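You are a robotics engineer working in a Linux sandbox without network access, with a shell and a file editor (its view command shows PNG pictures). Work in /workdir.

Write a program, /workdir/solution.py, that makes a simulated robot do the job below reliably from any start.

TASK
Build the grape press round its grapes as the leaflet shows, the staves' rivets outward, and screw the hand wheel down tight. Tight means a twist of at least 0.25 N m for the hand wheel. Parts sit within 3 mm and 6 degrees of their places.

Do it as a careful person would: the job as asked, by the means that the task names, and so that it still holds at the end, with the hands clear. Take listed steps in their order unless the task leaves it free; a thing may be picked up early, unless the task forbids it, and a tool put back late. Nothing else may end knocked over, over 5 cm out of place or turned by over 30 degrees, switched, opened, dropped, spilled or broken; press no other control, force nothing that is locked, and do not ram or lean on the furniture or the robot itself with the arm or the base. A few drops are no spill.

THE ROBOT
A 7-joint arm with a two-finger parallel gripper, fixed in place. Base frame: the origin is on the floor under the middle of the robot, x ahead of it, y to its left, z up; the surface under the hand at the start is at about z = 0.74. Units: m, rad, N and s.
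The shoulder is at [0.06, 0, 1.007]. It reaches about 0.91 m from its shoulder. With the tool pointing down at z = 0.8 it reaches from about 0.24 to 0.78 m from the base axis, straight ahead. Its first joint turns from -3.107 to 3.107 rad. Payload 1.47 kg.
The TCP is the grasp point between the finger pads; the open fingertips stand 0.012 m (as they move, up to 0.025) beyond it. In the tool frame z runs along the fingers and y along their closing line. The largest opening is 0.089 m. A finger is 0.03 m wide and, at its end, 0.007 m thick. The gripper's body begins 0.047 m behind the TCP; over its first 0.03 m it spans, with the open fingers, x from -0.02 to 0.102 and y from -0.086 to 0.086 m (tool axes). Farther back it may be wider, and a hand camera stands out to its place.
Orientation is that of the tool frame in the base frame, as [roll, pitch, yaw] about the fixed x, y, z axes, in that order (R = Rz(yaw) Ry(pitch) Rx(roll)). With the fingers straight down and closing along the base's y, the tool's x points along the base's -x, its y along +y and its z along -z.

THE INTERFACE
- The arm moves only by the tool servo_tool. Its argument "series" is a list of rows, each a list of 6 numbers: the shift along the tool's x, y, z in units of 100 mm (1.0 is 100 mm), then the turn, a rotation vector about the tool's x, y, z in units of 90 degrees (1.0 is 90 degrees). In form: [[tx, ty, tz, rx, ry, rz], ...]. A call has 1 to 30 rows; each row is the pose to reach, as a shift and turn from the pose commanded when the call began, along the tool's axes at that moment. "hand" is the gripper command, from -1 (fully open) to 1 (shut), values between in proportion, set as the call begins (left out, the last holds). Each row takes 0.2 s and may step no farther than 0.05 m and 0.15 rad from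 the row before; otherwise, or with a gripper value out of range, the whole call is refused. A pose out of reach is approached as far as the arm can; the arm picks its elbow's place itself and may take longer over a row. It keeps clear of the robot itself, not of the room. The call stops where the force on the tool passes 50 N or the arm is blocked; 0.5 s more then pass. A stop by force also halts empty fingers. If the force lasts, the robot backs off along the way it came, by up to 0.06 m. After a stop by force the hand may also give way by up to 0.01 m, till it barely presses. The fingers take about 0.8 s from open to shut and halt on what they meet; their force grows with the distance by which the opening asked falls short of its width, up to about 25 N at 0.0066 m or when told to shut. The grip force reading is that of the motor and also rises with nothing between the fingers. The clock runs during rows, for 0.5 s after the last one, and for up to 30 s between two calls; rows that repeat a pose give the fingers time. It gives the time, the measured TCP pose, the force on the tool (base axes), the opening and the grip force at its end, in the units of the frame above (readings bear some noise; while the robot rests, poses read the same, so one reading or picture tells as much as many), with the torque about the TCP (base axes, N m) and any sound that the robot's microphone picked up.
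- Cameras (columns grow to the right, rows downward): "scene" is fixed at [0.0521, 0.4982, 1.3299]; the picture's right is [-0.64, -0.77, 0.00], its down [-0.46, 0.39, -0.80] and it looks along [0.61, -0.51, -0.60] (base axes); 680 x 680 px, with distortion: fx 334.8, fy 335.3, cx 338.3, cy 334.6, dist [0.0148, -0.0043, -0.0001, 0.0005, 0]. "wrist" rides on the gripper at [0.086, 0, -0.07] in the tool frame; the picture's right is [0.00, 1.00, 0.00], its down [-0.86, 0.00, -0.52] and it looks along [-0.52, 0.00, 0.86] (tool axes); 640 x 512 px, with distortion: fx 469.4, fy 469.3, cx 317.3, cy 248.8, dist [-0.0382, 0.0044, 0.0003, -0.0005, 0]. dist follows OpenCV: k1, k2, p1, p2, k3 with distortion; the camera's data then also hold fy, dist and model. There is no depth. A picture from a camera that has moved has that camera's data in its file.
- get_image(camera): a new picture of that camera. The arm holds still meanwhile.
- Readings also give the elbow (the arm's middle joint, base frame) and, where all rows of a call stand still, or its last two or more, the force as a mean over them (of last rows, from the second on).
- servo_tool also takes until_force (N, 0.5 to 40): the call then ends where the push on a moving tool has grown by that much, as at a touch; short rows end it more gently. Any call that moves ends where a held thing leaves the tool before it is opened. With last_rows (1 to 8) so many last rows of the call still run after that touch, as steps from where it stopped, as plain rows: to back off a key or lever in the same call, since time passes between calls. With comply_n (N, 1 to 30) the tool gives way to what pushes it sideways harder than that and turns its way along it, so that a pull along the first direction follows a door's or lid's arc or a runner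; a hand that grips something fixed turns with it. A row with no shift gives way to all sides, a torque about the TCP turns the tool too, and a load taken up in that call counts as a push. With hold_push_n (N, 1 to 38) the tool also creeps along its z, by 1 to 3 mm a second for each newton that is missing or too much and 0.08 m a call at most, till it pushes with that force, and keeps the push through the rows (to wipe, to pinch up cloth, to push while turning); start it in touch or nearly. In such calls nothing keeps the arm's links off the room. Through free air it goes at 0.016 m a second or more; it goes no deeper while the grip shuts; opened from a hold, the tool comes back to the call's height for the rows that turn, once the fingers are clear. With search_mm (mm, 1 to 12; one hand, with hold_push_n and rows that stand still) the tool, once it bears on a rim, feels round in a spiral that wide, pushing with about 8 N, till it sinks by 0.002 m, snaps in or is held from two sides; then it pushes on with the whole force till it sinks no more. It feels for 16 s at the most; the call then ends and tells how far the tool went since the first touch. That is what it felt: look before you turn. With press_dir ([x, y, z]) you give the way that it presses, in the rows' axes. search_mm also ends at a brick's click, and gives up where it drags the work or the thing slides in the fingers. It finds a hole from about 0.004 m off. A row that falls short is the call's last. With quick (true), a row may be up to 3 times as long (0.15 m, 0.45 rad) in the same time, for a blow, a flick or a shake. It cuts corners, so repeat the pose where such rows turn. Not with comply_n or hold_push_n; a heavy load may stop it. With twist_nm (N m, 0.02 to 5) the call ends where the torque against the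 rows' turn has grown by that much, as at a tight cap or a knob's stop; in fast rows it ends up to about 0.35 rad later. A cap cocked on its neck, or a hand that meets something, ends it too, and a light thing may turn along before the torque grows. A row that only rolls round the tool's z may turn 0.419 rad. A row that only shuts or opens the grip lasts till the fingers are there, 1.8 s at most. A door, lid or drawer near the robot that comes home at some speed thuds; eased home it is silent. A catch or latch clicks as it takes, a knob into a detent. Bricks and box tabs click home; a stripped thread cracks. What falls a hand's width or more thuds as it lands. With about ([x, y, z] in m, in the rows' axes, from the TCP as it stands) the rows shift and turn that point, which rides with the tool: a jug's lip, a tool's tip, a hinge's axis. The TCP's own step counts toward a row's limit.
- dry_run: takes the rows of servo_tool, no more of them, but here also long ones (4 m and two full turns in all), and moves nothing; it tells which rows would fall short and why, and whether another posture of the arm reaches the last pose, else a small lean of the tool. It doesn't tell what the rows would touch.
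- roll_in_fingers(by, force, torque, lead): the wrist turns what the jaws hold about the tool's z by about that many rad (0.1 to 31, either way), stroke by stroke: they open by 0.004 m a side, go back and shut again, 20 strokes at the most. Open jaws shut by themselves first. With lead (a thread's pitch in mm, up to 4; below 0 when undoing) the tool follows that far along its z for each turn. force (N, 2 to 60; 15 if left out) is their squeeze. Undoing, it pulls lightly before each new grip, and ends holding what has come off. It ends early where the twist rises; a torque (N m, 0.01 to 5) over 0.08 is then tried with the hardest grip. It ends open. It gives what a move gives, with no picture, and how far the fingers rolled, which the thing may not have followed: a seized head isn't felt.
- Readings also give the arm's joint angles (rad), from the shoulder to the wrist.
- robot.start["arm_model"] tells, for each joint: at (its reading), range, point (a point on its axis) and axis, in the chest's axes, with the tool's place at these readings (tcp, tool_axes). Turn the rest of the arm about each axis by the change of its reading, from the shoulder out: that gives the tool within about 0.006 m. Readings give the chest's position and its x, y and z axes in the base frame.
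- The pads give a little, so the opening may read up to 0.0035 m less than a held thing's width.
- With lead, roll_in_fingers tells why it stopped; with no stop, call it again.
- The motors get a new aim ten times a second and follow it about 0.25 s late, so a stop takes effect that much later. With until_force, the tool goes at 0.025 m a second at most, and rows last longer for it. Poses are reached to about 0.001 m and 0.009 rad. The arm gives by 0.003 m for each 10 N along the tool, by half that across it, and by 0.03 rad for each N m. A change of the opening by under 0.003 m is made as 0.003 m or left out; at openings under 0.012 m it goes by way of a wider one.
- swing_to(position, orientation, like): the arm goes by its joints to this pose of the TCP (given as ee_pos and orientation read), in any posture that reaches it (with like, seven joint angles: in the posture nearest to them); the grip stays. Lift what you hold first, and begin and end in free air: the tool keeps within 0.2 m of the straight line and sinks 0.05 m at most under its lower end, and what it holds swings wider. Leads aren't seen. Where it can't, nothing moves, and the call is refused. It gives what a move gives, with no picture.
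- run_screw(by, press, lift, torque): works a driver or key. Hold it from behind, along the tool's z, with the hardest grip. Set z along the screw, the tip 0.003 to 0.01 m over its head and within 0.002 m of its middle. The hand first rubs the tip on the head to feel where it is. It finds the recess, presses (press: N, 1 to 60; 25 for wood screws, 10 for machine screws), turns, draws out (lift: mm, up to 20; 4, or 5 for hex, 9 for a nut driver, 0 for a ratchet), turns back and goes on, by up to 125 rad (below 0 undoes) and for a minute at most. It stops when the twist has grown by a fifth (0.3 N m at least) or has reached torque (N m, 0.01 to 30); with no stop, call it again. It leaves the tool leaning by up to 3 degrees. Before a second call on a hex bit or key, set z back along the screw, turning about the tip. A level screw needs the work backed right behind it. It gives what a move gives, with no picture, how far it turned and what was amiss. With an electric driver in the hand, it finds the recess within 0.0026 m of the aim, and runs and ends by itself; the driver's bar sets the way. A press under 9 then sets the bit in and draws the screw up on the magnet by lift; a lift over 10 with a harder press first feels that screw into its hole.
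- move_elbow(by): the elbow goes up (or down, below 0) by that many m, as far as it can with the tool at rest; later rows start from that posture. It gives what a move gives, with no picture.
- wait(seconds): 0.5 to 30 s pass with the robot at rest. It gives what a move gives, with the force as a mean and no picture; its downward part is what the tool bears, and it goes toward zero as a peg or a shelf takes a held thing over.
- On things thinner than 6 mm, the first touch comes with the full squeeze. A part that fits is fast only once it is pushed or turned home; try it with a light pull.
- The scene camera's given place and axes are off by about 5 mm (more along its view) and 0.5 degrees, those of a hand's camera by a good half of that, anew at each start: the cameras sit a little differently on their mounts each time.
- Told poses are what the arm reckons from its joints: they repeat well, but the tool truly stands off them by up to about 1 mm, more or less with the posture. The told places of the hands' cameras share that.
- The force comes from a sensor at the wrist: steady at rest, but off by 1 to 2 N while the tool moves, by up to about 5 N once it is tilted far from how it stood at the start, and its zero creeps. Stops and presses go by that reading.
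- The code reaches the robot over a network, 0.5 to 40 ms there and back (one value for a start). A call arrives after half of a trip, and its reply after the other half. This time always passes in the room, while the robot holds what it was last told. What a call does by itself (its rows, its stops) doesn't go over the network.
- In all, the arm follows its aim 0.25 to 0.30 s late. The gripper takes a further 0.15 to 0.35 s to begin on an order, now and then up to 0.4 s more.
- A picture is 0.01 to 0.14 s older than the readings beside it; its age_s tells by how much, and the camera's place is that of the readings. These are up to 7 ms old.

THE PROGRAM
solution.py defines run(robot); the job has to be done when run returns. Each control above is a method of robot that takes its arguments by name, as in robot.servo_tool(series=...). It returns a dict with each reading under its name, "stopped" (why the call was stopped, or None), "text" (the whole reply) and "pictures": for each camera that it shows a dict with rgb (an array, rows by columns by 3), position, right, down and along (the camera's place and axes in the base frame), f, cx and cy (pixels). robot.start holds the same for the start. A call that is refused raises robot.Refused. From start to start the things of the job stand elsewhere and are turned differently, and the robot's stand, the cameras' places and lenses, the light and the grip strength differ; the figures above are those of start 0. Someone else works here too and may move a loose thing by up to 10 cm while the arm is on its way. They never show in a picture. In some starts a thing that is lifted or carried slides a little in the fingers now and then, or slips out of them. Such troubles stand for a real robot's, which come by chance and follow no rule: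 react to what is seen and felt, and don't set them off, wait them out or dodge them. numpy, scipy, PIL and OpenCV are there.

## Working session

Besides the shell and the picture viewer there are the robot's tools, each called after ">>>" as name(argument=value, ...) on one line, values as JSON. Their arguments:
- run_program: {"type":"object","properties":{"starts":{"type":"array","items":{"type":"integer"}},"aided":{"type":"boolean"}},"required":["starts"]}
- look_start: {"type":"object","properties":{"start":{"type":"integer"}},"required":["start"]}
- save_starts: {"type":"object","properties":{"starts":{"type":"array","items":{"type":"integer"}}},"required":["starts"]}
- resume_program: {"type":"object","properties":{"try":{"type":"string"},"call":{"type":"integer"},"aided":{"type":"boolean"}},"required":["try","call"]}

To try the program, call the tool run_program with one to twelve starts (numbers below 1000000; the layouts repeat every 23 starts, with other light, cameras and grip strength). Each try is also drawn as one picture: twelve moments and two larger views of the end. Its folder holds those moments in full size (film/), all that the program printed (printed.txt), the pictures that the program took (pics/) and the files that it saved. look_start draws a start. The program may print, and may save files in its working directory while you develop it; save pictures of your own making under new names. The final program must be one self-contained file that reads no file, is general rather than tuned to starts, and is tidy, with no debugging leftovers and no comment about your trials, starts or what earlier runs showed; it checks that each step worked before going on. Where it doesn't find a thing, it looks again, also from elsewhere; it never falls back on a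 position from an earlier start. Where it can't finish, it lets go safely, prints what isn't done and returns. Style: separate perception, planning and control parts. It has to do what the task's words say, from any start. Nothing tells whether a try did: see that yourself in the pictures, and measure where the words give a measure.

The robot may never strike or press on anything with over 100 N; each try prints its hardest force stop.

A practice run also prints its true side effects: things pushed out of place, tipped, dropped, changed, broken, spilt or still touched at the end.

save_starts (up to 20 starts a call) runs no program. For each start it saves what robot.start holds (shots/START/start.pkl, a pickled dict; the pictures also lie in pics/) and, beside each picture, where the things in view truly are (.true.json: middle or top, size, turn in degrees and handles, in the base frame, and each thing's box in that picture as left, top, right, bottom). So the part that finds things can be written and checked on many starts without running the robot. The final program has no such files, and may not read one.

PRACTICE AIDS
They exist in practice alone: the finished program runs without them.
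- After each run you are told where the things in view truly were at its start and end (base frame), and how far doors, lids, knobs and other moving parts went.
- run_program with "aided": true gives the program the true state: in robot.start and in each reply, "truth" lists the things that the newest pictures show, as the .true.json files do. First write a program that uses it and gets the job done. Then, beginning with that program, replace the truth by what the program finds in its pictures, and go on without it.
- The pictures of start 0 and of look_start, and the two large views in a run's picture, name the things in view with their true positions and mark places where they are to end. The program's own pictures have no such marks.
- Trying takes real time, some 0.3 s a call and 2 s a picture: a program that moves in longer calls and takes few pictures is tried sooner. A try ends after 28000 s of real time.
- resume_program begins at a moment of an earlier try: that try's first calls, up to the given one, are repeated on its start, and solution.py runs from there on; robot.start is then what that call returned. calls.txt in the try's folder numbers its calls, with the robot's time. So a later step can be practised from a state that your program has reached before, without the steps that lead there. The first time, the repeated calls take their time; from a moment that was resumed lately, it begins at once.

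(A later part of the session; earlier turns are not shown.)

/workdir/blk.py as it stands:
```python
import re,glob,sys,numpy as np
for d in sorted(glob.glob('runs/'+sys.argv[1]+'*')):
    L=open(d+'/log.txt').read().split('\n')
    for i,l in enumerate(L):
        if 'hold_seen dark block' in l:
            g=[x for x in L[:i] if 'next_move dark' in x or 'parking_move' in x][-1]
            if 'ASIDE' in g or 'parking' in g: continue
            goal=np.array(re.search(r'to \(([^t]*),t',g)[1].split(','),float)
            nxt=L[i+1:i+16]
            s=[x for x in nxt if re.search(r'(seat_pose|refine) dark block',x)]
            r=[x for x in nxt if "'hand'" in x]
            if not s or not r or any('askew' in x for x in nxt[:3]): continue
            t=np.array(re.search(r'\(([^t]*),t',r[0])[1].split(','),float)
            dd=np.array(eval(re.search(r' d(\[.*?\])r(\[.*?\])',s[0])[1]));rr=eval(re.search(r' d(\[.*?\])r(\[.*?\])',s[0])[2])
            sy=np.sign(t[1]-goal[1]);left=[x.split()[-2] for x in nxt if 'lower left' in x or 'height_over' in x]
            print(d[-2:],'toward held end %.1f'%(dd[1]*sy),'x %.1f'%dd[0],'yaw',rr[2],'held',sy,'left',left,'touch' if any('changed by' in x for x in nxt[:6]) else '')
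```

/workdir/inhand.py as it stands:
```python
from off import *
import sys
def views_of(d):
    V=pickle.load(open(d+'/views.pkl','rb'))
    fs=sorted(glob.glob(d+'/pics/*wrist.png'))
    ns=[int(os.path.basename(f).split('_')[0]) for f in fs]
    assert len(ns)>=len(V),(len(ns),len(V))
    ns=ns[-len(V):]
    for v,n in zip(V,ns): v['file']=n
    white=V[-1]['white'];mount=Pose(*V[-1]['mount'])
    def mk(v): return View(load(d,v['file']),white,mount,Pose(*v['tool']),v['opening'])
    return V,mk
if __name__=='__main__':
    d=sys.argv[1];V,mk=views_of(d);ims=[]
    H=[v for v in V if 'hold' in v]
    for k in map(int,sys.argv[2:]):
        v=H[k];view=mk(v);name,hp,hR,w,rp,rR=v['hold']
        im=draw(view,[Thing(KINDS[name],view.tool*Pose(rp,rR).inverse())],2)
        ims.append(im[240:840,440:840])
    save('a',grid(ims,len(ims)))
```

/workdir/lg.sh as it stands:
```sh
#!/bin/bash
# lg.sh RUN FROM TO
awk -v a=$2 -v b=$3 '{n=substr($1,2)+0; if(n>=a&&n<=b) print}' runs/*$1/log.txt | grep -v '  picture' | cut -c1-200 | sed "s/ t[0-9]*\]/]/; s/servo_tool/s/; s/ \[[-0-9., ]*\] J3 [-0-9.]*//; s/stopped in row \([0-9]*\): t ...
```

```bash
cd /workdir && cat src/b_parts.py
```

```text
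# ======================================================================================
# The parts, their places in the leaflet, and the gripper
# ======================================================================================

TABLE = 0.74
FULL_OPENING = 88.7 * MM
SOCKETS = [Pose((*heading(k * np.pi / 6)[:2] * 69 * MM, 36 * MM), turn(UP * k * np.pi / 6))
           for k in range(12)]
RACK_SLOTS = tuple(Pose((x * MM, y * MM, 12 * MM)) for y in (-29, 29) for x in (-50, 0, 50))


def press_shape():
    """The base with its grapes; the spout points along -x."""
    shape = Shape("red")
    for angle in (0, 2 * np.pi / 3, -2 * np.pi / 3):
        shape.add_body(turned(rectangle(85, 118, -12, 12), angle), 0, 5)
    shape.add_body(rectangle(-135, -100, -5, 5), 20, 35)
    shape.add_hull(level(circle(95), 20), level(circle(108), 40), level(circle(108), 50.6))
    shape.add_rim(circle(108.1, 120), 50.6)
    shape.colour = "ivory"
    ring = circle(81 / np.cos(np.pi / 12), 12, phase=np.pi / 12)
    shape.add_body(ring, 40, 58.8)
    shape.add_rim(ring, 58.8)
    shape.colour = "purple"
    shape.add_body(circle(55, 18), 58.8, 105.5)
    shape.colour = "steel"
    shape.add_body(circle(6, 12), 105.5, 198)
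    return shape


def stave_shape():
    """The rivet is on the +x side, under the shoulder."""
    shape = Shape("oak")
    body, neck = rectangle(-7, 7, -13, 13), rectangle(-7, 2.5, -11.5, 11.5)
    top = rectangle(-7, -1.5, -11, 11)
    shape.add_body(body, 0, 80)
    shape.add_hull(level(neck, 78), level(neck, 101), level(top, 110))
    shape.add_rim(body, 0, facing=-1, spacing=1.5)
    shape.add_rim(top, 110, spacing=3)
    for side in (-1, 1):
        flank = np.array([0, side, 0])
        for x, y, z0, z1 in ((-7, 13, 0, 80), (7, 13, 0, 80), (-7, 11.5, 81, 110), (2.5, 11.5, 81, 101)):
            shape.add_edge((x, y * side, z0), (x, y * side, z1), X * np.sign(x), flank, spacing=5)
        shape.add_edge((2.5, 11.5 * side, 101), (-1.5, 11 * side, 110), (0.91, -2 * side, 0.41), flank, spacing=0.4)
    return shape


def rack_shape(slots=()):
    """A rack with staves in the given slots."""
    shape = Shape("dark wood")
    shape.add_prism(rectangle(-71, 71, -51, 51), 0, 12)
    for slot in RACK_SLOTS:
        shape.add_body(rectangle(-12.5, 12.5, -18.5, 18.5) + slot.p[:2] / MM, 12, 27)
    for slot in slots:
        shape.add_shape(STAVE.shape, slot)
    return shape


def on_board(outline, depth):
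    """Points of the leaflet's board, which leans back along +x."""
    across, up = outline.T
    return np.column_stack([up * 0.5 + depth * 0.866, -across, up * 0.866 - depth * 0.5])


def leaflet_shape():
    shape, board = Shape(), rectangle(-210, 210, 0, 300)
    shape.add_body(rectangle(0, 190, -210, 210), 0, 4)
    shape.add_hull(on_board(board, 0), on_board(board, 4), on_board(board[2:], 4) * (1, 1, 0))
    return shape


def prints_shape():
    """The two lower rows of the leaflet's pictures."""
    shape = Shape("print")
    patches = [circle(28, 12, (x, 50)) for x in (-100, 100)]
    patches += [rectangle(x - 33, x + 33, 100, 127) for x in (-150, -50, 50, 150)]
    for patch in patches:
        shape.add_hull(on_board(patch, 0), on_board(patch, 1))
    return shape


def hoop_shape():
    """The lugs lie along x."""
    shape = Shape("red")
    outer, inner = circle(77.7, 24), circle(73.7, 24)
    for k in range(24):
        shape.add_body(np.vstack([outer[[k - 1, k]], inner[[k - 1, k]]]), 0, 16)
    for z, facing in ((16, 1), (0, -1)):
        shape.add_rim(circle(77.5, 96), z, facing)
        shape.add_rim(circle(73.5, 96)[::-1], z, facing)
    for angle in (0, np.pi):
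        shape.add_prism(turned(rectangle(76, 96, -7, 7), angle), 0, 16)
    return shape


def plate_shape():
    """The straight edge lies along y, the knob on +x."""
    shape = Shape("pale wood")
    angles = np.linspace(-1.55, 1.55, 31)
    bow = np.column_stack([np.cos(angles), np.sin(angles)]) * 59.5
    notch = np.array([[1.2, 8.4], [8.6, 8.4], [8.6, -8.4], [1.2, -8.4]])
    shape.add_body(np.vstack([bow[16:], notch[:2]])[2:], 0, 16)
    shape.add_body(np.vstack([bow[:15], notch[2:]])[np.r_[:13, 15, 16]], 0, 16)
    shape.add_body(np.vstack([bow[2:-2], notch[1:3]]), 0, 16)
    shape.add_walls(np.vstack([bow, notch]), 0, 16)
    shape.add_body(circle(8, 12, (32, 0)), 16, 37)
    return shape


def plain_shape(colour, outline, height, hole=0):
    shape = Shape(colour)
    shape.add_prism(outline, 0, height)
    if hole:
        shape.add_rim(circle(hole, 16)[::-1], height)
        shape.add_rim(circle(hole, 16)[::-1], 0, facing=-1)
    return shape


def wheel_shape():
    """Six lobes round a hub."""
    shape = Shape("red")
    radii = 25.45 + 2 * np.cos(np.arange(48) * np.pi / 4)[:, None]
    side, top = circle(1, 48) * radii, circle(1, 48) * (radii - 1.75)
    bars = [np.r_[k - 2:k + 3, k + 22:k + 27] for k in (0, 8, 16)]
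    for corners in bars + [np.arange(4, 48, 8)]:
        shape.add_hull(level(side[corners], 8.3), level(side[corners], 20.5), level(top[corners], 23))
    shape.add_body(circle(14, 12), 0, 24)
    shape.add_rim(side, 8.3, facing=-1)
    shape.add_rim(side, 20.5)
    shape.add_rim(top, 23)
    shape.add_rim(circle(6.3, 24)[::-1], 24)
    return shape


class Pinch:
    """Where the pads can take a part (millimetres): their lowest point and their closing line.

    It serves while the part's axis `up` points upward: to build the part in, to set it aside
    or to shove it."""

    def __init__(self, point, closing, width, up=UP, cost=0.0, skews=(0,),
                 uses=("build", "aside", "shove")):
        self.pose = Pose(np.array(point) * MM, np.column_stack([np.cross(closing, up), closing, up]))
        self.width, self.cost, self.skews, self.uses = width * MM, cost, skews, uses


def round_pinches(point, width, cost=0.0):
    return [Pinch(point, heading(k * np.pi / 12), width, cost=cost) for k in range(12)]


class Kind:
    """A sort of thing. It is the same after each of `folds` turns about its z axis, and after
    each of `rolls` turns about its x axis. It may also be laid down with one of `ups` upward."""

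    def __init__(self, name, shape, folds, pinches=(), rolls=1, ups=(), colours=None):
        self.name, self.shape, self.folds, self.pinches = name, shape, folds, pinches
        self.rolls, self.ups, self.colours = rolls, ups, colours or [shape.colour]

    def rolled(self, pose, turning):
        """The pose after a turn about the thing's own middle and axes."""
        return pose * nudged(Pose(), self.shape.middle, np.r_[0, 0, 0, turning])

    def right_side_up(self, pose):
        return max((self.rolled(pose, X * k * 2 * np.pi / self.rolls) for k in range(self.rolls)),
                   key=lambda same: same.R[2, 2])

    def settled(self, pose):
        """The nearest pose in which it rests flat on the table."""
        up = max((*pose.R.T, *-pose.R.T), key=lambda axis: axis[2])
        pose = nudged(pose, pose(self.shape.middle), np.r_[0, 0, 0, np.cross(up, UP)])
        return pose.raised(TABLE - pose(self.shape.corners)[:, 2].min())

    def resting(self, up):
        """The pose in which it rests over the origin with that axis upward."""
        axes = turn(np.cross(up, UP) * np.pi / 2)
        return Pose(UP * (np.abs(up) @ self.shape.half_size) - axes @ self.shape.middle, axes)


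SKEWS = (0, 0.35, -0.35, 0.7, -0.7)       # a block turns to the pads as they close

PRESS = Kind("press", press_shape(), 1, colours=["red", "purple"])
LEAFLET = Kind("leaflet", leaflet_shape(), 1)
PRINTS = Kind("leaflet's pictures", prints_shape(), 1)
RACK = Kind("rack", rack_shape(), 2)
STAVE = Kind("stave", stave_shape(), 1,
             [Pinch((-2.25, 0, 85), X, 9.5), Pinch((-2.25, 0, 91), X, 9.5, cost=0.6)]
             + [Pinch((0, 0, z), closing, width, up, cost=1.0, uses=["aside"])
                for closing, width in ((X, 14), (Y, 26))
                for z, up in ((62, UP), (35, UP), (48, -UP), (22, -UP))]
             + [Pinch(UP * z - up * depth, closing, width, up, cost=abs(z - 62) / 40, uses=["aside"])
                for z in (62, 48, 76, 30, 14)
                for closing, width, depth, ups in ((Y, 26, 4.5, (X, -X)), (X, 14, 5, (Y, -Y)))
                for up in ups],
             ups=(X, -X, Y, -Y))
HOOP = Kind("hoop", hoop_shape(), 2,
            [Pinch(heading(angle) * 74.7 + UP * 2.5, heading(angle), 5.5)
             for angle in np.radians([*range(30, 151, 15), *range(210, 331, 15)])]
            + [Pinch((x, 0, 3), Y, 14, uses=["shove"]) for x in (-94, 94)], rolls=2)
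PLATE = Kind("half plate", plate_shape(), 1,
             round_pinches((32, 0, 19), 16) + round_pinches((32, 0, 24), 16, cost=0.5))
BLOCK = Kind("dark block", plain_shape("dark wood", rectangle(-44, 44, -12, 12), 24), 2,
             [Pinch((0, 0, 4), Y, 24, skews=SKEWS)]
             + [Pinch((x, 0, 12.3), Y, 24, cost=0.5) for x in (-28.3, 28.3)], rolls=4)
BRIDGE = Kind("cross block", plain_shape("pale wood", rectangle(-42, 42, -18, 18), 22, 7.5), 2,
              [Pinch((0, 0, 4), Y, 36, skews=SKEWS)]
              + [Pinch((x, 0, 4), Y, 36, cost=1.0) for x in (-20, 20)], rolls=2)
WASHER = Kind("washer", plain_shape("brass", circle(17.2, 32), 15, 6.8), 24,
              round_pinches((0, 0, 3), 34), rolls=2)
WHEEL = Kind("hand wheel", wheel_shape(), 6, round_pinches((0, 0, 3), 52))


@lru_cache(maxsize=None)
def stocked_rack(slots):
    return Kind("rack", rack_shape(slots), 1, colours=["dark wood", "oak"])


@dataclass
class Step:
    """A step of the leaflet: parts of one kind and their places in the press's frame."""
    kind: Kind
    places: list
    entry: float = 0.0        # height over its place at which the part meets what guides it
    drop: float = 0.0         # how far it may sink by itself once it is let go
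    lean: float = 1.0         # how far the tool may lean as it sets the part
    tipped: bool = False      # whether its far end is set down first
    lead_in: float = 0.0      # how far along its x it keeps aside as it enters
    slack: float = 2.2 * MM   # how far off its place it may be seen
    slide: float = 20 * MM    # how far it may have slid in the fingers
    spins: bool = False       # whether any turn about its axis will do


def on_axis(z, yaw=0.0, x=0):
    return Pose.flat(x * MM, 0, z * MM, yaw)


STEPS = [
    Step(STAVE, SOCKETS, entry=23 * MM, drop=12 * MM, lean=0.4, slack=5 * MM),
    Step(HOOP, [on_axis(116, np.pi / 2)], entry=30 * MM, drop=33 * MM, lean=0.25, slack=3.2 * MM,
         slide=5 * MM),
    Step(PLATE, [on_axis(105.5, side * np.pi / 2) for side in (1, -1)], entry=41 * MM,
         lead_in=-2 * MM, slack=2.8 * MM),
    Step(BLOCK, [on_axis(121.5, np.pi / 2, x) for x in (25, -25)], drop=15 * MM, lean=0.25,
         tipped=True),
    Step(BRIDGE, [on_axis(145.5)], entry=52.5 * MM, lean=0.55, slack=3.2 * MM),
    Step(WASHER, [on_axis(167.5)], entry=30.5 * MM, lean=0.55, slack=3.2 * MM, spins=True),
    Step(WHEEL, [on_axis(182.5)], entry=15.5 * MM, lean=0.01, slack=3.2 * MM, spins=True),
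]


class Thing:
    """One thing in the room. A stave in its rack knows the rack and its slot there."""

    def __init__(self, kind, pose, rack=None, slot=None):
        self.kind, self.pose, self.rack, self.slot = kind, pose, rack, slot
        self.place = None         # its place in the press, once it is there
        self.failed_holds = []

    @property
    def shape(self):
        return self.kind.shape

    @property
    def middle(self):
        return self.pose(self.shape.middle)


def fingertip(opening):
    """How far the fingertips stand beyond the TCP; the fingers swing on links."""
    return np.sqrt((55 * MM) ** 2 - (opening / 2 - 9 * MM) ** 2) - 30 * MM


@lru_cache(maxsize=None)
def finger_shape(opening_mm):
    """Both fingers in the tool frame."""
    shape, half, tip = Shape(), opening_mm / 2, fingertip(opening_mm * MM) / MM
    for side in (-1, 1):
        def section(thickness, z):
            return level(rectangle(-15, 15, side * half, side * (half + thickness)), z)
        shape.add_hull(section(7, tip), section(7, tip - 20))
        shape.add_hull(section(7, tip - 12), section(14, tip - 22), section(20, tip - 38),
                       section(20, tip - 61))
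    return shape


@lru_cache(maxsize=None)
def gripper_points(opening_mm):
    """Points all over the fingers, their links, the body and the camera, in the tool frame."""
    body, half, tip = Shape(), opening_mm / 2, fingertip(opening_mm * MM) / MM
    for side in (-1, 1):
        body.add_hull(level(rectangle(-15, 15, side * half, side * (half + 20)), tip - 38),
                      level(rectangle(-15, 15, side * half, side * (half + 42)), tip - 61),
                      level(rectangle(-15, 15, side * 10, side * max(half + 30, 48)), -77))
    body.add_body(rectangle(-20, 20, -45, 45), -77, -47)
    body.add_body(rectangle(20, 102, -25, 25), -100, -47)
    body.add_body(rectangle(-42, 42, -55, 55), -150, -77)
    return np.vstack([finger_shape(opening_mm).surface(3 * MM), body.surface(8 * MM)])


@lru_cache(maxsize=500)
def bounds(shape, pose):
    """The lower and upper corners of an upright box round the shape."""
    corners = pose(shape.corners)
    return corners.min(axis=0), corners.max(axis=0)
```

```bash
cd /workdir && grep -n "PRINT" runs/022_start78/log.txt | head -30; grep -c SOUND runs/022_*/log.txt; grep -h SOUND runs/022_*/log.txt | sed 's/.*SOUND//' | sort | uniq -c; python3 blk.py 022
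```

```text
403:[277 t530] PRINT dark block: the fingers closed to 0 mm
451:[309 t659] PRINT dark block: the pose wasn't reached
478:[324 t777] PRINT dark block: the pose wasn't reached
530:[354 t984] PRINT dark block: the pose wasn't reached
557:[369 t1101] PRINT dark block: the pose wasn't reached
585:[385 t1220] PRINT dark block: the pose wasn't reached
613:[401 t1339] PRINT dark block: the pose wasn't reached
640:[416 t1456] PRINT dark block: the pose wasn't reached
668:[432 t1575] PRINT dark block: the pose wasn't reached
678:[438 t1610] PRINT looking round: there is no clear path
693:[445 t1686] PRINT dark block: the pose wasn't reached
704:[451 t1728] PRINT looking round: there is no clear path
719:[458 t1798] PRINT dark block: the pose wasn't reached
729:[464 t1834] PRINT looking round: there is no clear path
744:[471 t1856] PRINT dark block: the pose wasn't reached
754:[477 t1891] PRINT looking round: there is no clear path
769:[484 t1913] PRINT dark block: the pose wasn't reached
779:[490 t1949] PRINT looking round: there is no clear path
794:[497 t1972] PRINT dark block: the pose wasn't reached
798:[500 t1977] PRINT Not done: dark block, cross block, washer, hand wheel.
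runs/022_start68/log.txt:0
runs/022_start69/log.txt:0
runs/022_start70/log.txt:0
runs/022_start72/log.txt:0
runs/022_start74/log.txt:0
runs/022_start75/log.txt:0
runs/022_start76/log.txt:0
runs/022_start78/log.txt:0
68 toward held end -0.0 x 0.8 yaw -0.2 held 1.0 left ['0.5'] 
68 toward held end -1.7 x 1.0 yaw -0.4 held 1.0 left ['0.2'] 
69 toward held end -1.2 x -0.5 yaw -0.5 held -1.0 left ['-0.1'] 
69 toward held end -0.7 x 0.1 yaw 0.4 held -1.0 left ['0.3'] 
70 toward held end -2.1 x -0.6 yaw -0.8 held 1.0 left ['0.1'] 
70 toward held end -0.8 x 0.2 yaw 0.1 held 1.0 left ['-0.2'] 
72 toward held end -2.6 x -0.2 yaw 0.1 held 1.0 left ['0.3'] 
72 toward held end -2.8 x 0.5 yaw -0.5 held 1.0 left ['0.1'] 
74 toward held end -0.5 x 0.6 yaw -0.4 held -1.0 left ['-0.2'] 
74 toward held end 1.9 x 0.0 yaw 0.1 held -1.0 left ['0.3'] 
75 toward held end -1.5 x -0.6 yaw 0.8 held -1.0 left ['0.5'] 
75 toward held end -0.1 x 0.2 yaw 0.4 held -1.0 left ['-0.3'] 
76 toward held end -1.2 x -0.1 yaw 0.1 held 1.0 left ['-0.1'] 
76 toward held end -1.2 x -0.2 yaw -0.0 held 1.0 left ['-0.1'] 
78 toward held end 0.1 x 0.7 yaw 0.0 held -1.0 left ['0.1'] 
```

```bash
cd /workdir && ./lg.sh 022_start78 255 330; ls runs/022_start78 runs/022_start78/film
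```

```text
[255] s 22 {h0.23} (530.6,-332.6,240.5,-96.4,t1.2) w34.0 F [-1.0,0.3,-0.2] 
[256] s 5 {h0.23} (496.6,-382.2,241.9,-125.1,t0.1) w34.0 F [-0.7,0.7,-0.5] 
[257] s 4 {} (497.8,-382.8,113.9,-124.8,t0.4) w34.0 F [-0.4,0.6,-0.7] 
[258] near half plate 0.92 d[1.5,0.0,0.0]r[0.0,0.0,0.0]
[258] refine half plate (509.5,-352.6,-0.0,-110.1,t0.0) fit 0.94 d[-0.7,-0.3,0.0]r[0.0,-0.0,-0.1]
[258] next_move half plate from (509.5,-352.6,-0.0,-110.1,t0.0) lean 0.00 roll 1.5 open 34 to (600.6,0.8,105.5,90.0,t0.0) drop 0 
[259] s 2 {h0.23} (497.8,-382.9,114.3,-124.9,t0.2) w34.0 F [-0.7,0.9,-0.2] 
[260] s 16 {uf5.0} (498.3,-382.6,44.0,-125.4,t0.1) w34.0 F [-0.7,0.8,-0.5] 
[261] s 3 {h1.0} (498.3,-382.4,43.9,-125.4,t0.2) w15.9 F [-0.7,0.9,-0.3] 
[262] s 5 {uf15.0} (498.8,-382.7,65.9,-125.3,t0.1) w15.9 F [-0.5,0.7,-0.9] 
[263] s 13 {} (498.5,-382.5,272.7,-125.3,t0.2) w15.9 F [-1.1,0.7,-1.0] 
[264] s 27 {} (607.1,-63.3,273.1,29.5,t0.2) w15.9 F [-0.4,0.6,-0.8] 
[265] s 13 {} (600.3,32.6,272.0,74.5,t0.1) w15.9 F [-0.6,0.7,-0.7] 
[266] hold_seen half plate d[1.6,0.2,0.0]r[-0.3,0.0,-0.4]
[267] s 3 {} (600.4,30.5,252.3,74.5,t0.1) w15.9 F [-0.8,0.8,-0.9] 
[268] s 26 {uf5.0} (600.3,31.2,149.7,74.5,t0.0) w15.9 F [-0.7,1.0,0.6] touch26
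[268] lower left 0.3
[269] s 3 {h0.54} (600.4,31.1,149.8,74.6,t0.5) w20.8 F [-0.5,0.6,-0.1] 
[270] s 3 {} (600.6,31.3,240.3,74.5,t0.7) w20.8 F [-0.8,0.9,-0.1] 
[271] seat_pose half plate n1 fit 0.80 d[0.2,0.3,-0.0]r[0.0,-0.0,-0.3] | truth half plate d[-0.1,0.4,-0.0] yaw 90.0 tilt 0
[271] seat_pose half plate n1 fit 0.85 d[-0.1,-0.4,-0.0]r[0.0,-0.0,-0.0] | truth half plate d[0.3,-0.4,-0.0] yaw -90.0 tilt 0
[271] next_move dark block from (503.2,-255.7,0.0,118.1,t0.0) lean 0.24 roll 0.6 open 42 to (625.6,0.8,121.5,-90.0,t0.0) drop 10 
[272] s 22 {h0.05} (489.0,-228.8,239.9,-61.6,t13.5) w41.6 F [-1.2,0.8,-0.5] 
[273] s 4 {} (489.1,-229.3,110.4,-61.9,t14.0) w41.6 F [-0.5,0.4,-0.1] 
[274] near dark block 0.89 d[0.0,0.0,0.0]r[0.0,0.0,0.0]
[274] refine dark block (504.1,-255.8,0.0,118.1,t0.0) fit 0.94 d[0.9,-0.2,-0.0]r[-0.0,-0.0,0.0]
[274] next_move dark block from (504.1,-255.8,0.0,118.1,t0.0) lean 0.24 roll 0.6 open 42 to (625.6,0.8,121.5,-90.0,t0.0) drop 10 
[275] s 2 {h0.05} (489.5,-228.5,110.6,-62.0,t13.7) w41.6 F [-1.2,0.8,-0.2] 
[276] s 16 {uf5.0} (489.5,-228.7,40.3,-62.0,t13.7) w41.6 F [-0.7,0.8,-0.1] 
[277] s 3 {h1.0} (489.6,-228.7,40.3,-62.0,t13.7) w0.0 F [-0.9,0.9,-0.1] 
[277] PRINT dark block: the fingers closed to 0 mm
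[278] s 3 {h0.36} (489.6,-228.7,40.3,-62.0,t13.7) w28.9 F [-1.0,0.7,0.0] 
[279] s 4 {} (489.9,-229.0,100.4,-62.0,t13.8) w28.9 F [-0.9,0.5,-0.2] 
[280] s 6 {} (490.4,-228.5,328.6,-62.0,t13.8) w28.9 F [-1.0,0.6,-0.3] 
[281] s 8 {h-1.0} (483.6,-243.2,327.7,-30.2,t28.4) w88.8 F [-1.1,0.7,-0.1] 
[283] s 18 {h-1.0} (566.4,-141.0,326.9,61.7,t0.3) w88.8 F [-0.9,0.8,-0.3] 
[284] s 2 {} (565.5,-140.9,300.9,61.7,t0.2) w88.8 F [-1.0,0.7,-0.2] 
[285] near dark block 0.84 d[-57.2,-62.4,0.0]r[0.0,-0.0,1.7]
[285] near dark block 0.86 d[0.0,0.0,-0.0]r[0.0,0.0,-2.9]
[285] refine dark block (447.7,-318.5,0.0,117.2,t0.0) fit 0.97 d[0.8,-0.3,-0.0]r[0.0,0.0,0.2]
[285] next_move dark block from (447.7,-318.5,0.0,117.2,t0.0) lean 0.24 roll 0.4 open 42 to (625.6,0.8,121.5,-90.0,t0.0) drop 10 
[286] s 20 {h0.05} (433.8,-290.6,301.1,-62.8,t13.8) w42.1 F [-1.0,1.0,-0.3] 
[287] s 6 {} (433.3,-291.2,109.5,-62.7,t13.6) w42.1 F [-0.9,0.6,-0.3] 
[288] near dark block 0.90 d[0.0,0.0,0.0]r[0.0,0.0,0.0]
[288] refine dark block (448.0,-318.9,0.0,117.2,t0.0) fit 0.94 d[0.3,-0.4,-0.0]r[-0.0,-0.0,0.1]
[288] next_move dark block from (448.0,-318.9,0.0,117.2,t0.0) lean 0.24 roll 0.4 open 42 to (625.6,0.8,121.5,-90.0,t0.0) drop 10 
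[289] s 2 {h0.05} (433.5,-291.2,109.8,-62.7,t13.7) w42.1 F [-1.0,0.3,0.0] 
[290] s 16 {uf5.0} (434.1,-291.6,40.5,-62.7,t13.7) w42.1 F [-0.8,0.7,-0.1] 
[291] s 3 {h1.0} (434.1,-291.7,40.6,-62.7,t13.7) w24.0 F [-1.0,0.6,0.3] 
[292] s 5 {uf15.0} (433.4,-291.2,62.0,-62.7,t13.6) w24.0 F [-1.1,0.9,-0.3] 
[293] s 14 {} (433.0,-291.3,289.1,-62.7,t13.7) w24.0 F [-0.9,0.7,-0.4] 
[294] s 30 {} (618.0,-50.6,289.0,78.7,t5.4) w24.0 F [-1.0,0.5,-0.6] 
[295] s 7 {} (625.4,-25.4,288.5,89.8,t5.7) w24.0 F [-0.9,0.6,-0.6] 
[296] s 2 {} (625.8,-25.6,273.5,90.3,t6.1) w24.0 F [-0.5,0.6,-0.5] 
[297] hold_seen dark block d[0.4,-0.0,0.5]r[0.0,0.0,-0.1]
[298] s 3 {} (625.2,-26.3,254.3,90.3,t6.1) w24.0 F [-0.8,0.1,-0.7] 
[299] s 19 {uf5.0} (625.7,-26.1,172.3,89.8,t6.1) w24.0 F [-0.7,0.4,-0.1] 
[299] lower left 0.1
[299] release d[0.2,0.1,6.0]r[-7.6,0.1,-0.2] held 0.031 drop 0.01
[300] s 3 {h0.36} (624.8,-25.5,172.4,89.9,t6.0) w28.9 F [-0.3,0.7,-0.4] 
[301] s 3 {} (625.0,-25.5,262.6,89.8,t6.0) w28.9 F [-1.0,0.9,-0.1] 
[302] seat_pose dark block n1 fit 0.92 d[0.7,-0.1,-0.0]r[0.0,0.0,0.0] | truth dark block d[0.3,-0.3,-0.5] yaw 90.0 tilt 0
[302] next_move dark block from (799.4,-304.1,0.0,70.4,t0.0) lean 0.38 roll 0.0 open 0 esc [0 0 0] to (729.4,-304.1,0.0,70.4,t0.0) drop 0 ASIDESLIDE
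[303] s 20 {h1.0} (768.9,-290.9,262.2,-19.3,t21.8) w0.0 F [-0.8,0.5,-0.3] 
[304] s 5 {} (795.2,-302.8,122.3,-19.8,t21.6) w0.0 F [-1.0,0.8,0.1] 
[305] near dark block 0.87 d[0.0,0.0,0.0]r[0.0,0.0,0.0]
[305] refine dark block (800.1,-303.8,-0.0,70.6,t0.0) fit 0.91 d[0.7,0.4,-0.0]r[0.0,0.0,0.2]
[305] next_move dark block from (800.1,-303.8,-0.0,70.6,t0.0) lean 0.38 roll 0.1 open 0 esc [0 0 0] to (730.1,-303.8,-0.0,70.6,t0.0) drop 0 ASIDESLIDE
[306] s 2 {h1.0} (796.8,-302.4,122.4,-19.5,t21.7) w0.0 F [-0.8,0.4,0.2] 
[307] s 18 {uf5.0} (797.7,-302.7,52.3,-19.5,t21.9) w0.0 F [-1.4,0.8,0.4] touch18
[308] s 29 {'hold_push_n': 8.0,'press_dir': [-0.37277705560522495,0.004261604444719243,0.9279111517499163]} (730.5,-302.0,28.5,-18.9,t22.8) w0.0 F [3.4,0.9,7.6] [-0.15,-0.29,-0.
[309] s 3 {} (727.6,-302.7,109.3,-19.1,t21.8) w0.0 F [-0.8,0.6,-0.2] 
[309] PRINT dark block: the pose wasn't reached
[309] next_move dark block NONE
[309] parking_move dark block (519.2,-221.8,0.0,150.0,t0.0)
[310] s 13 {h0.02} (729.7,-301.6,109.2,-89.6,t13.9) w43.5 F [-0.8,0.2,0.3] 
[311] s 2 {} (730.0,-301.1,102.2,-89.5,t13.9) w43.5 F [-0.9,1.4,-0.3] 
[312] near dark block -0.00 d[-9.0,-9.0,0.0]r[0.0,0.0,-5.7]
[312] refine dark block (730.1,-303.8,-0.0,70.6,t0.0) fit 0.00 d[0.0,0.0,0.0]r[0.0,0.0,0.0]
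[313] s 7 {} (662.0,-270.5,328.9,-89.5,t14.0) w43.5 F [-0.6,1.0,-0.2] 
[314] s 13 {h-1.0} (708.5,-294.5,328.4,-24.5,t28.3) w88.8 F [-1.2,0.5,0.0] 
[316] s 7 {h-1.0} (738.2,-303.0,328.6,3.3,t23.3) w88.8 F [-1.0,0.4,0.1] 
[317] near dark block 0.76 d[72.8,-10.4,0.0]r[0.0,0.0,-4.1]
[317] near dark block 0.89 d[-4.5,-1.5,-0.0]r[-0.0,-0.0,2.9]
[317] refine dark block (798.5,-316.3,-0.0,70.5,t0.0) fit 0.81 d[0.0,-0.6,-0.0]r[-0.0,-0.0,1.1]
[317] next_move dark block from (798.5,-316.3,-0.0,70.5,t0.0) lean 0.38 roll 0.1 open 0 esc [0 0 0] to (728.5,-316.3,-0.0,70.5,t0.0) drop 0 ASIDESLIDE
[318] s 6 {h1.0} (739.6,-291.6,328.2,-19.6,t21.7) w0.0 F [-1.8,0.8,0.1] 
[319] s 6 {} (794.7,-315.4,121.6,-19.5,t21.9) w0.0 F [-0.9,0.6,0.1] 
[320] near dark block 0.87 d[0.0,0.0,0.0]r[0.0,0.0,0.0]
[320] refine dark block (798.6,-316.2,-0.0,70.3,t0.0) fit 0.94 d[0.2,0.1,-0.0]r[0.0,0.0,-0.2]
[320] next_move dark block from (798.6,-316.2,-0.0,70.3,t0.0) lean 0.38 roll 0.1 open 0 esc [0 0 0] to (728.6,-316.2,-0.0,70.3,t0.0) drop 0 ASIDESLIDE
[321] s 2 {h1.0} (794.5,-315.5,121.6,-19.6,t21.9) w0.0 F [-1.3,0.6,0.0] 
[322] s 18 {uf5.0} (795.4,-315.2,52.3,-19.6,t21.9) w0.0 F [-1.0,0.4,0.9] touch18
[323] s 29 {'hold_push_n': 8.0,'press_dir': [-0.3727770556052249,-0.0005499356426405255,0.9279207748429218]} (729.0,-314.8,28.4,-19.5,t22.5) w0.0 F [3.6,0.0,8.3] [-0.05,-0.27,-0
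[324] s 3 {} (725.9,-315.2,109.8,-19.7,t21.6) w0.0 F [-1.4,1.1,-0.1] 
[324] PRINT dark block: the pose wasn't reached
[324] next_move dark block NONE
[324] parking_move dark block (519.2,-221.8,0.0,150.0,t0.0)
[325] s 13 {h0.02} (715.1,-307.8,109.5,-89.8,t14.0) w43.2 F [-1.1,1.0,-0.5] 
[326] s 2 {} (728.5,-313.4,101.2,-89.8,t13.5) w43.2 F [-1.3,1.2,0.3] 
[327] near dark block -0.00 d[-9.0,-9.0,0.0]r[-0.0,0.0,-5.7]
[327] refine dark block (728.6,-316.2,-0.0,70.3,t0.0) fit 0.00 d[0.0,0.0,0.0]r[0.0,0.0,0.0]
[328] s 7 {} (660.8,-281.8,329.0,-89.8,t13.6) w43.2 F [-1.2,0.9,0.1] 
[329] s 13 {h-1.0} (707.6,-306.1,328.2,-25.5,t28.3) w88.8 F [-1.0,1.2,-0.2] 
runs/022_start78:
calls.txt
film
film.png
log.txt
pics
printed.txt
solution.py
views.pkl

runs/022_start78/film:
00_0s.png
01_68s.png
02_119s.png
03_178s.png
04_257s.png
05_362s.png
06_570s.png
07_818s.png
08_1175s.png
09_1412s.png
10_1675s.png
11_1977s.png
```

```bash
cd /workdir && for s in 70 72 75; do echo == $s; grep -n -E "SLIDE|hold_push|release|seat_pose dark|NOT IN|PRINT" runs/022_start$s/log.txt | cut -c1-230 | sed "s/'press_dir': \[[^]]*\]//"; done
```

```text
== 70
400:[274 t524] PRINT half plate: the part left the fingers
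422:[294 t552] note_place half plate NOT IN PLACE 0.0s
465:[322 t622] release d[-1.2, -1.2, 6.2]r[7.6, 0.3, -0.3] held 0.03 drop 0.01
469:[325 t625] seat_pose dark block n1 fit 0.91 d[-0.6, -2.1, 0.0]r[0.0, 0.0, -0.8] | truth dark block d[-0.1, -1.2, -0.5] yaw 89.0 tilt 0 0.0s
470:[325 t625] note_place dark block NOT IN PLACE 0.0s
478:[332 t638] seat_pose dark block n3 fit 0.79 d[0.3, -0.1, 0.0]r[-0.0, -0.0, -0.1] | truth dark block d[0.2, -1.3, -0.5] yaw 89.0 tilt 0 0.1s
479:[332 t638] note_place dark block NOT IN PLACE 0.0s
480:[332 t638] next_move dark block from (625.2,-3.3,121.5,89.0,t0.0) lean 0.00 roll 0.0 open 0 esc [0 0 0] to (625.5,-1.0,121.5,89.9,t0.0) drop 0 SLIDE 0.2s
485:[335 t643] next_move dark block from (624.5,-4.0,121.5,89.0,t0.0) lean 0.00 roll 0.0 open 0 esc [0 0 0] to (625.5,-1.0,121.5,89.9,t0.0) drop 0 SLIDE 0.2s
488:[338 t651]   servo_tool 8 {'hold_push_n': 8.0, } (625.6,-3.3,169.4,-0.6,t0.4) w0.0 F [-2.2, -1.5, 7.9] [-0.07, 0.13, -0.01] J3 -0.5 
491:[340 t652] seat_pose dark block n1 fit 0.96 d[0.3, -2.2, -0.0]r[-0.0, 0.0, -0.7] | truth dark block d[-0.3, -1.3, -0.5] yaw 89.0 tilt 0 0.0s
492:[340 t652] note_place dark block NOT IN PLACE 0.0s
499:[346 t662] seat_pose dark block n3 fit 0.73 d[0.2, -0.0, 0.0]r[0.0, 0.0, 0.1] | truth dark block d[-0.0, -1.3, -0.5] yaw 89.0 tilt 0 0.1s
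500:[346 t662] note_place dark block NOT IN PLACE 0.0s
501:[346 t662] next_move dark block from (626.0,-3.3,121.5,89.3,t0.0) lean 0.00 roll 0.0 open 0 esc [0 0 0] to (625.5,-1.0,121.5,89.9,t0.0) drop 0 SLIDE 0.2s
506:[349 t667] next_move dark block from (625.8,-3.3,121.5,89.3,t0.0) lean 0.00 roll 0.0 open 0 esc [0 0 0] to (625.5,-1.0,121.5,89.9,t0.0) drop 0 SLIDE 0.2s
509:[352 t675]   servo_tool 8 {'hold_push_n': 8.0, } (626.1,-3.6,169.6,-0.3,t0.1) w0.0 F [-0.5, -2.3, 7.5] [-0.14, 0.09, 0.01] J3 -0.5 
512:[354 t676] seat_pose dark block n1 fit 0.93 d[0.6, -1.8, -0.0]r[-0.0, 0.0, -0.5] | truth dark block d[0.1, -0.8, -0.5] yaw 89.0 tilt 0 0.0s
531:[366 t706] release d[0.5, 0.1, 5.8]r[7.4, -0.4, 0.0] held 0.031 drop 0.01
535:[369 t708] seat_pose dark block n1 fit 0.84 d[0.2, -0.8, 0.0]r[0.0, -0.0, 0.1] | truth press hoop d[-24.3, -3.7, 9.5] yaw -91.0 tilt 0 0.0s
536:[369 t708] seat_pose dark block n1 fit 0.88 d[0.8, 1.0, -0.0]r[-0.0, 0.0, -0.0] | truth dark block d[-0.1, -0.8, -0.5] yaw 89.0 tilt 0 0.0s
657:[462 t1120] PRINT The press is built and tight.
== 72
416:[284 t550] release d[0.3, -0.9, 8.5]r[10.4, -0.3, 0.0] held 0.031 drop 0.014
420:[287 t553] seat_pose dark block n1 fit 0.80 d[-0.2, -2.6, 0.0]r[0.0, 0.0, 0.1] | truth dark block d[0.4, -0.2, -0.5] yaw -90.0 tilt 0 0.0s
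421:[287 t553] note_place dark block NOT IN PLACE 0.0s
429:[294 t566] seat_pose dark block n3 fit 0.79 d[0.2, 0.9, 0.0]r[0.0, 0.0, 0.0] | truth dark block d[0.6, 0.7, -0.5] yaw -90.0 tilt 0 0.1s
449:[307 t597] release d[0.6, -1.2, 6.0]r[7.6, -0.1, 0.0] held 0.03 drop 0.01
453:[310 t600] seat_pose dark block n1 fit 0.91 d[0.5, -2.8, 0.0]r[0.0, 0.0, -0.5] | truth press hoop d[24.1, -3.5, 9.5] yaw -92.0 tilt 0 0.0s
454:[310 t600] note_place dark block NOT IN PLACE 0.0s
462:[317 t613] seat_pose dark block n3 fit 0.85 d[0.1, 0.7, 0.0]r[-0.0, -0.0, -0.1] | truth press hoop d[24.2, -2.8, 9.5] yaw -92.0 tilt 0 0.1s
463:[317 t613] note_place dark block NOT IN PLACE 0.0s
464:[317 t613] seat_pose dark block n1 fit 0.86 d[-0.6, -0.5, -0.0]r[0.0, -0.0, 0.0] | truth dark block d[-0.0, 0.2, -0.5] yaw -90.0 tilt 0 0.0s
465:[317 t613] note_place dark block NOT IN PLACE 0.0s
472:[323 t626] seat_pose dark block n3 fit 0.69 d[0.2, 0.3, 0.0]r[-0.0, 0.0, -0.0] | truth dark block d[0.2, 0.5, -0.5] yaw -90.0 tilt 0 0.1s
473:[323 t626] next_move dark block from (526.2,-51.8,121.5,89.5,t0.0) lean 0.00 roll 0.1 open 0 esc [0 0 0] to (525.6,-49.7,121.5,90.0,t0.0) drop 0 SLIDE 0.2s
478:[326 t630] next_move dark block from (526.3,-51.9,121.5,89.5,t0.0) lean 0.00 roll 0.1 open 0 esc [0 0 0] to (525.6,-49.7,121.5,90.0,t0.0) drop 0 SLIDE 0.2s
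481:[329 t638]   servo_tool 8 {'hold_push_n': 8.0, } (526.3,-51.4,170.5,-0.2,t0.6) w0.0 F [1.2, -3.2, 7.3] [0.01, 0.01, 0.01] J3 0.1 
484:[331 t639] seat_pose dark block n1 fit 0.94 d[-1.4, -0.7, -0.0]r[-0.0, 0.0, -0.3] | truth press hoop d[22.2, -1.3, 9.5] yaw -92.0 tilt 0 0.0s
485:[331 t639] seat_pose dark block n1 fit 0.84 d[0.1, -0.1, 0.0]r[-0.0, 0.0, 0.0] | truth dark block d[0.3, 0.4, -0.5] yaw -90.0 tilt 0 0.0s
566:[390 t928] PRINT The press is built and tight.
== 75
409:[285 t544] PRINT half plate: the part left the fingers
431:[305 t572] note_place half plate NOT IN PLACE 0.0s
473:[332 t637] release d[-0.2, -0.2, 6.8]r[-8.8, -0.1, 0.4] held -0.031 drop 0.011
477:[335 t640] seat_pose dark block n1 fit 0.91 d[-0.6, 1.5, 0.0]r[-0.0, -0.0, 0.8] | truth dark block d[0.7, 0.4, -0.5] yaw 91.0 tilt 0 0.0s
478:[335 t640] next_move dark block from (720.3,-204.1,0.0,94.5,t0.0) lean 0.00 roll 0.1 open 0 esc [0 0 0] to (659.7,-239.1,0.0,94.5,t0.0) drop 0 ASIDESLIDE 111.3s
484:[338 t676] next_move dark block from (719.9,-204.4,-0.0,94.8,t0.0) lean 0.00 roll 0.1 open 0 esc [0 0 0] to (649.9,-204.4,-0.0,94.8,t0.0) drop 0 ASIDESLIDE 103.4s
487:[340 t711] PRINT dark block: its top isn't where it was seen
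521:[364 t762] release d[-0.5, 0.5, 7.1]r[-9.8, 0.0, 0.3] held 0.033 drop 0.013000000000000001
525:[367 t765] seat_pose dark block n1 fit 0.94 d[0.2, 0.1, 0.0]r[0.0, -0.0, 0.4] | truth press hoop d[25.5, -1.1, 9.5] yaw -89.0 tilt 0 0.0s
526:[367 t765] seat_pose dark block n1 fit 0.84 d[0.0, -0.6, -0.0]r[0.0, -0.0, 0.1] | truth dark block d[0.7, -0.3, -0.5] yaw 91.0 tilt 0 0.0s
605:[424 t1050] PRINT The press is built and tight.
```

```bash
cd /workdir && cat t10.py mont.py | head -50; python3 t10.py 022_start78 305 315
```

```text
from inhand import *
d='runs/'+sys.argv[1];V,mk=views_of(d);ims=[]
for n in map(int,sys.argv[2:]):
    v=min(V,key=lambda v:abs(v['n']-n));view=mk(v);ims.append(draw(view,[Thing(KINDS[a],Pose(b,c)) for a,b,c,_ in v['things']]))
save('a',grid(ims,min(3,len(ims))))
import pickle,cv2,numpy as np,sys
def load(i): return pickle.load(open(f'shots/{i}/start.pkl','rb'))
for name,rng in (('a',range(0,6)),('b',range(6,12)),('c',range(12,18)),('d',range(18,23))):
    ims=[]
    for i in rng:
        s=load(i)
        im=s['pictures']['wrist']['rgb'][:,:,::-1].copy()
        cv2.putText(im,str(i),(10,30),0,1,(0,255,0),2)
        ims.append(im)
    while len(ims)<6: ims.append(ims[0]*0)
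    cv2.imwrite(f'v/w_{name}.png',np.vstack([np.hstack(ims[:3]),np.hstack(ims[3:])]))
    ims=[]
    for i in rng:
        s=load(i)
        im=s['pictures']['scene']['rgb'][:,:,::-1].copy()
        cv2.putText(im,str(i),(10,30),0,1,(0,255,0),2)
        ims.append(im)
    while len(ims)<6: ims.append(ims[0]*0)
    cv2.imwrite(f'v/s_{name}.png',np.vstack([np.hstack(ims[:3]),np.hstack(ims[3:])]))
for i in range(23):
    s=load(i); print(i,s['ee_pos'],s['orientation'],s['joint angles'],s['pictures']['scene']['position'],s['chest position'])
```

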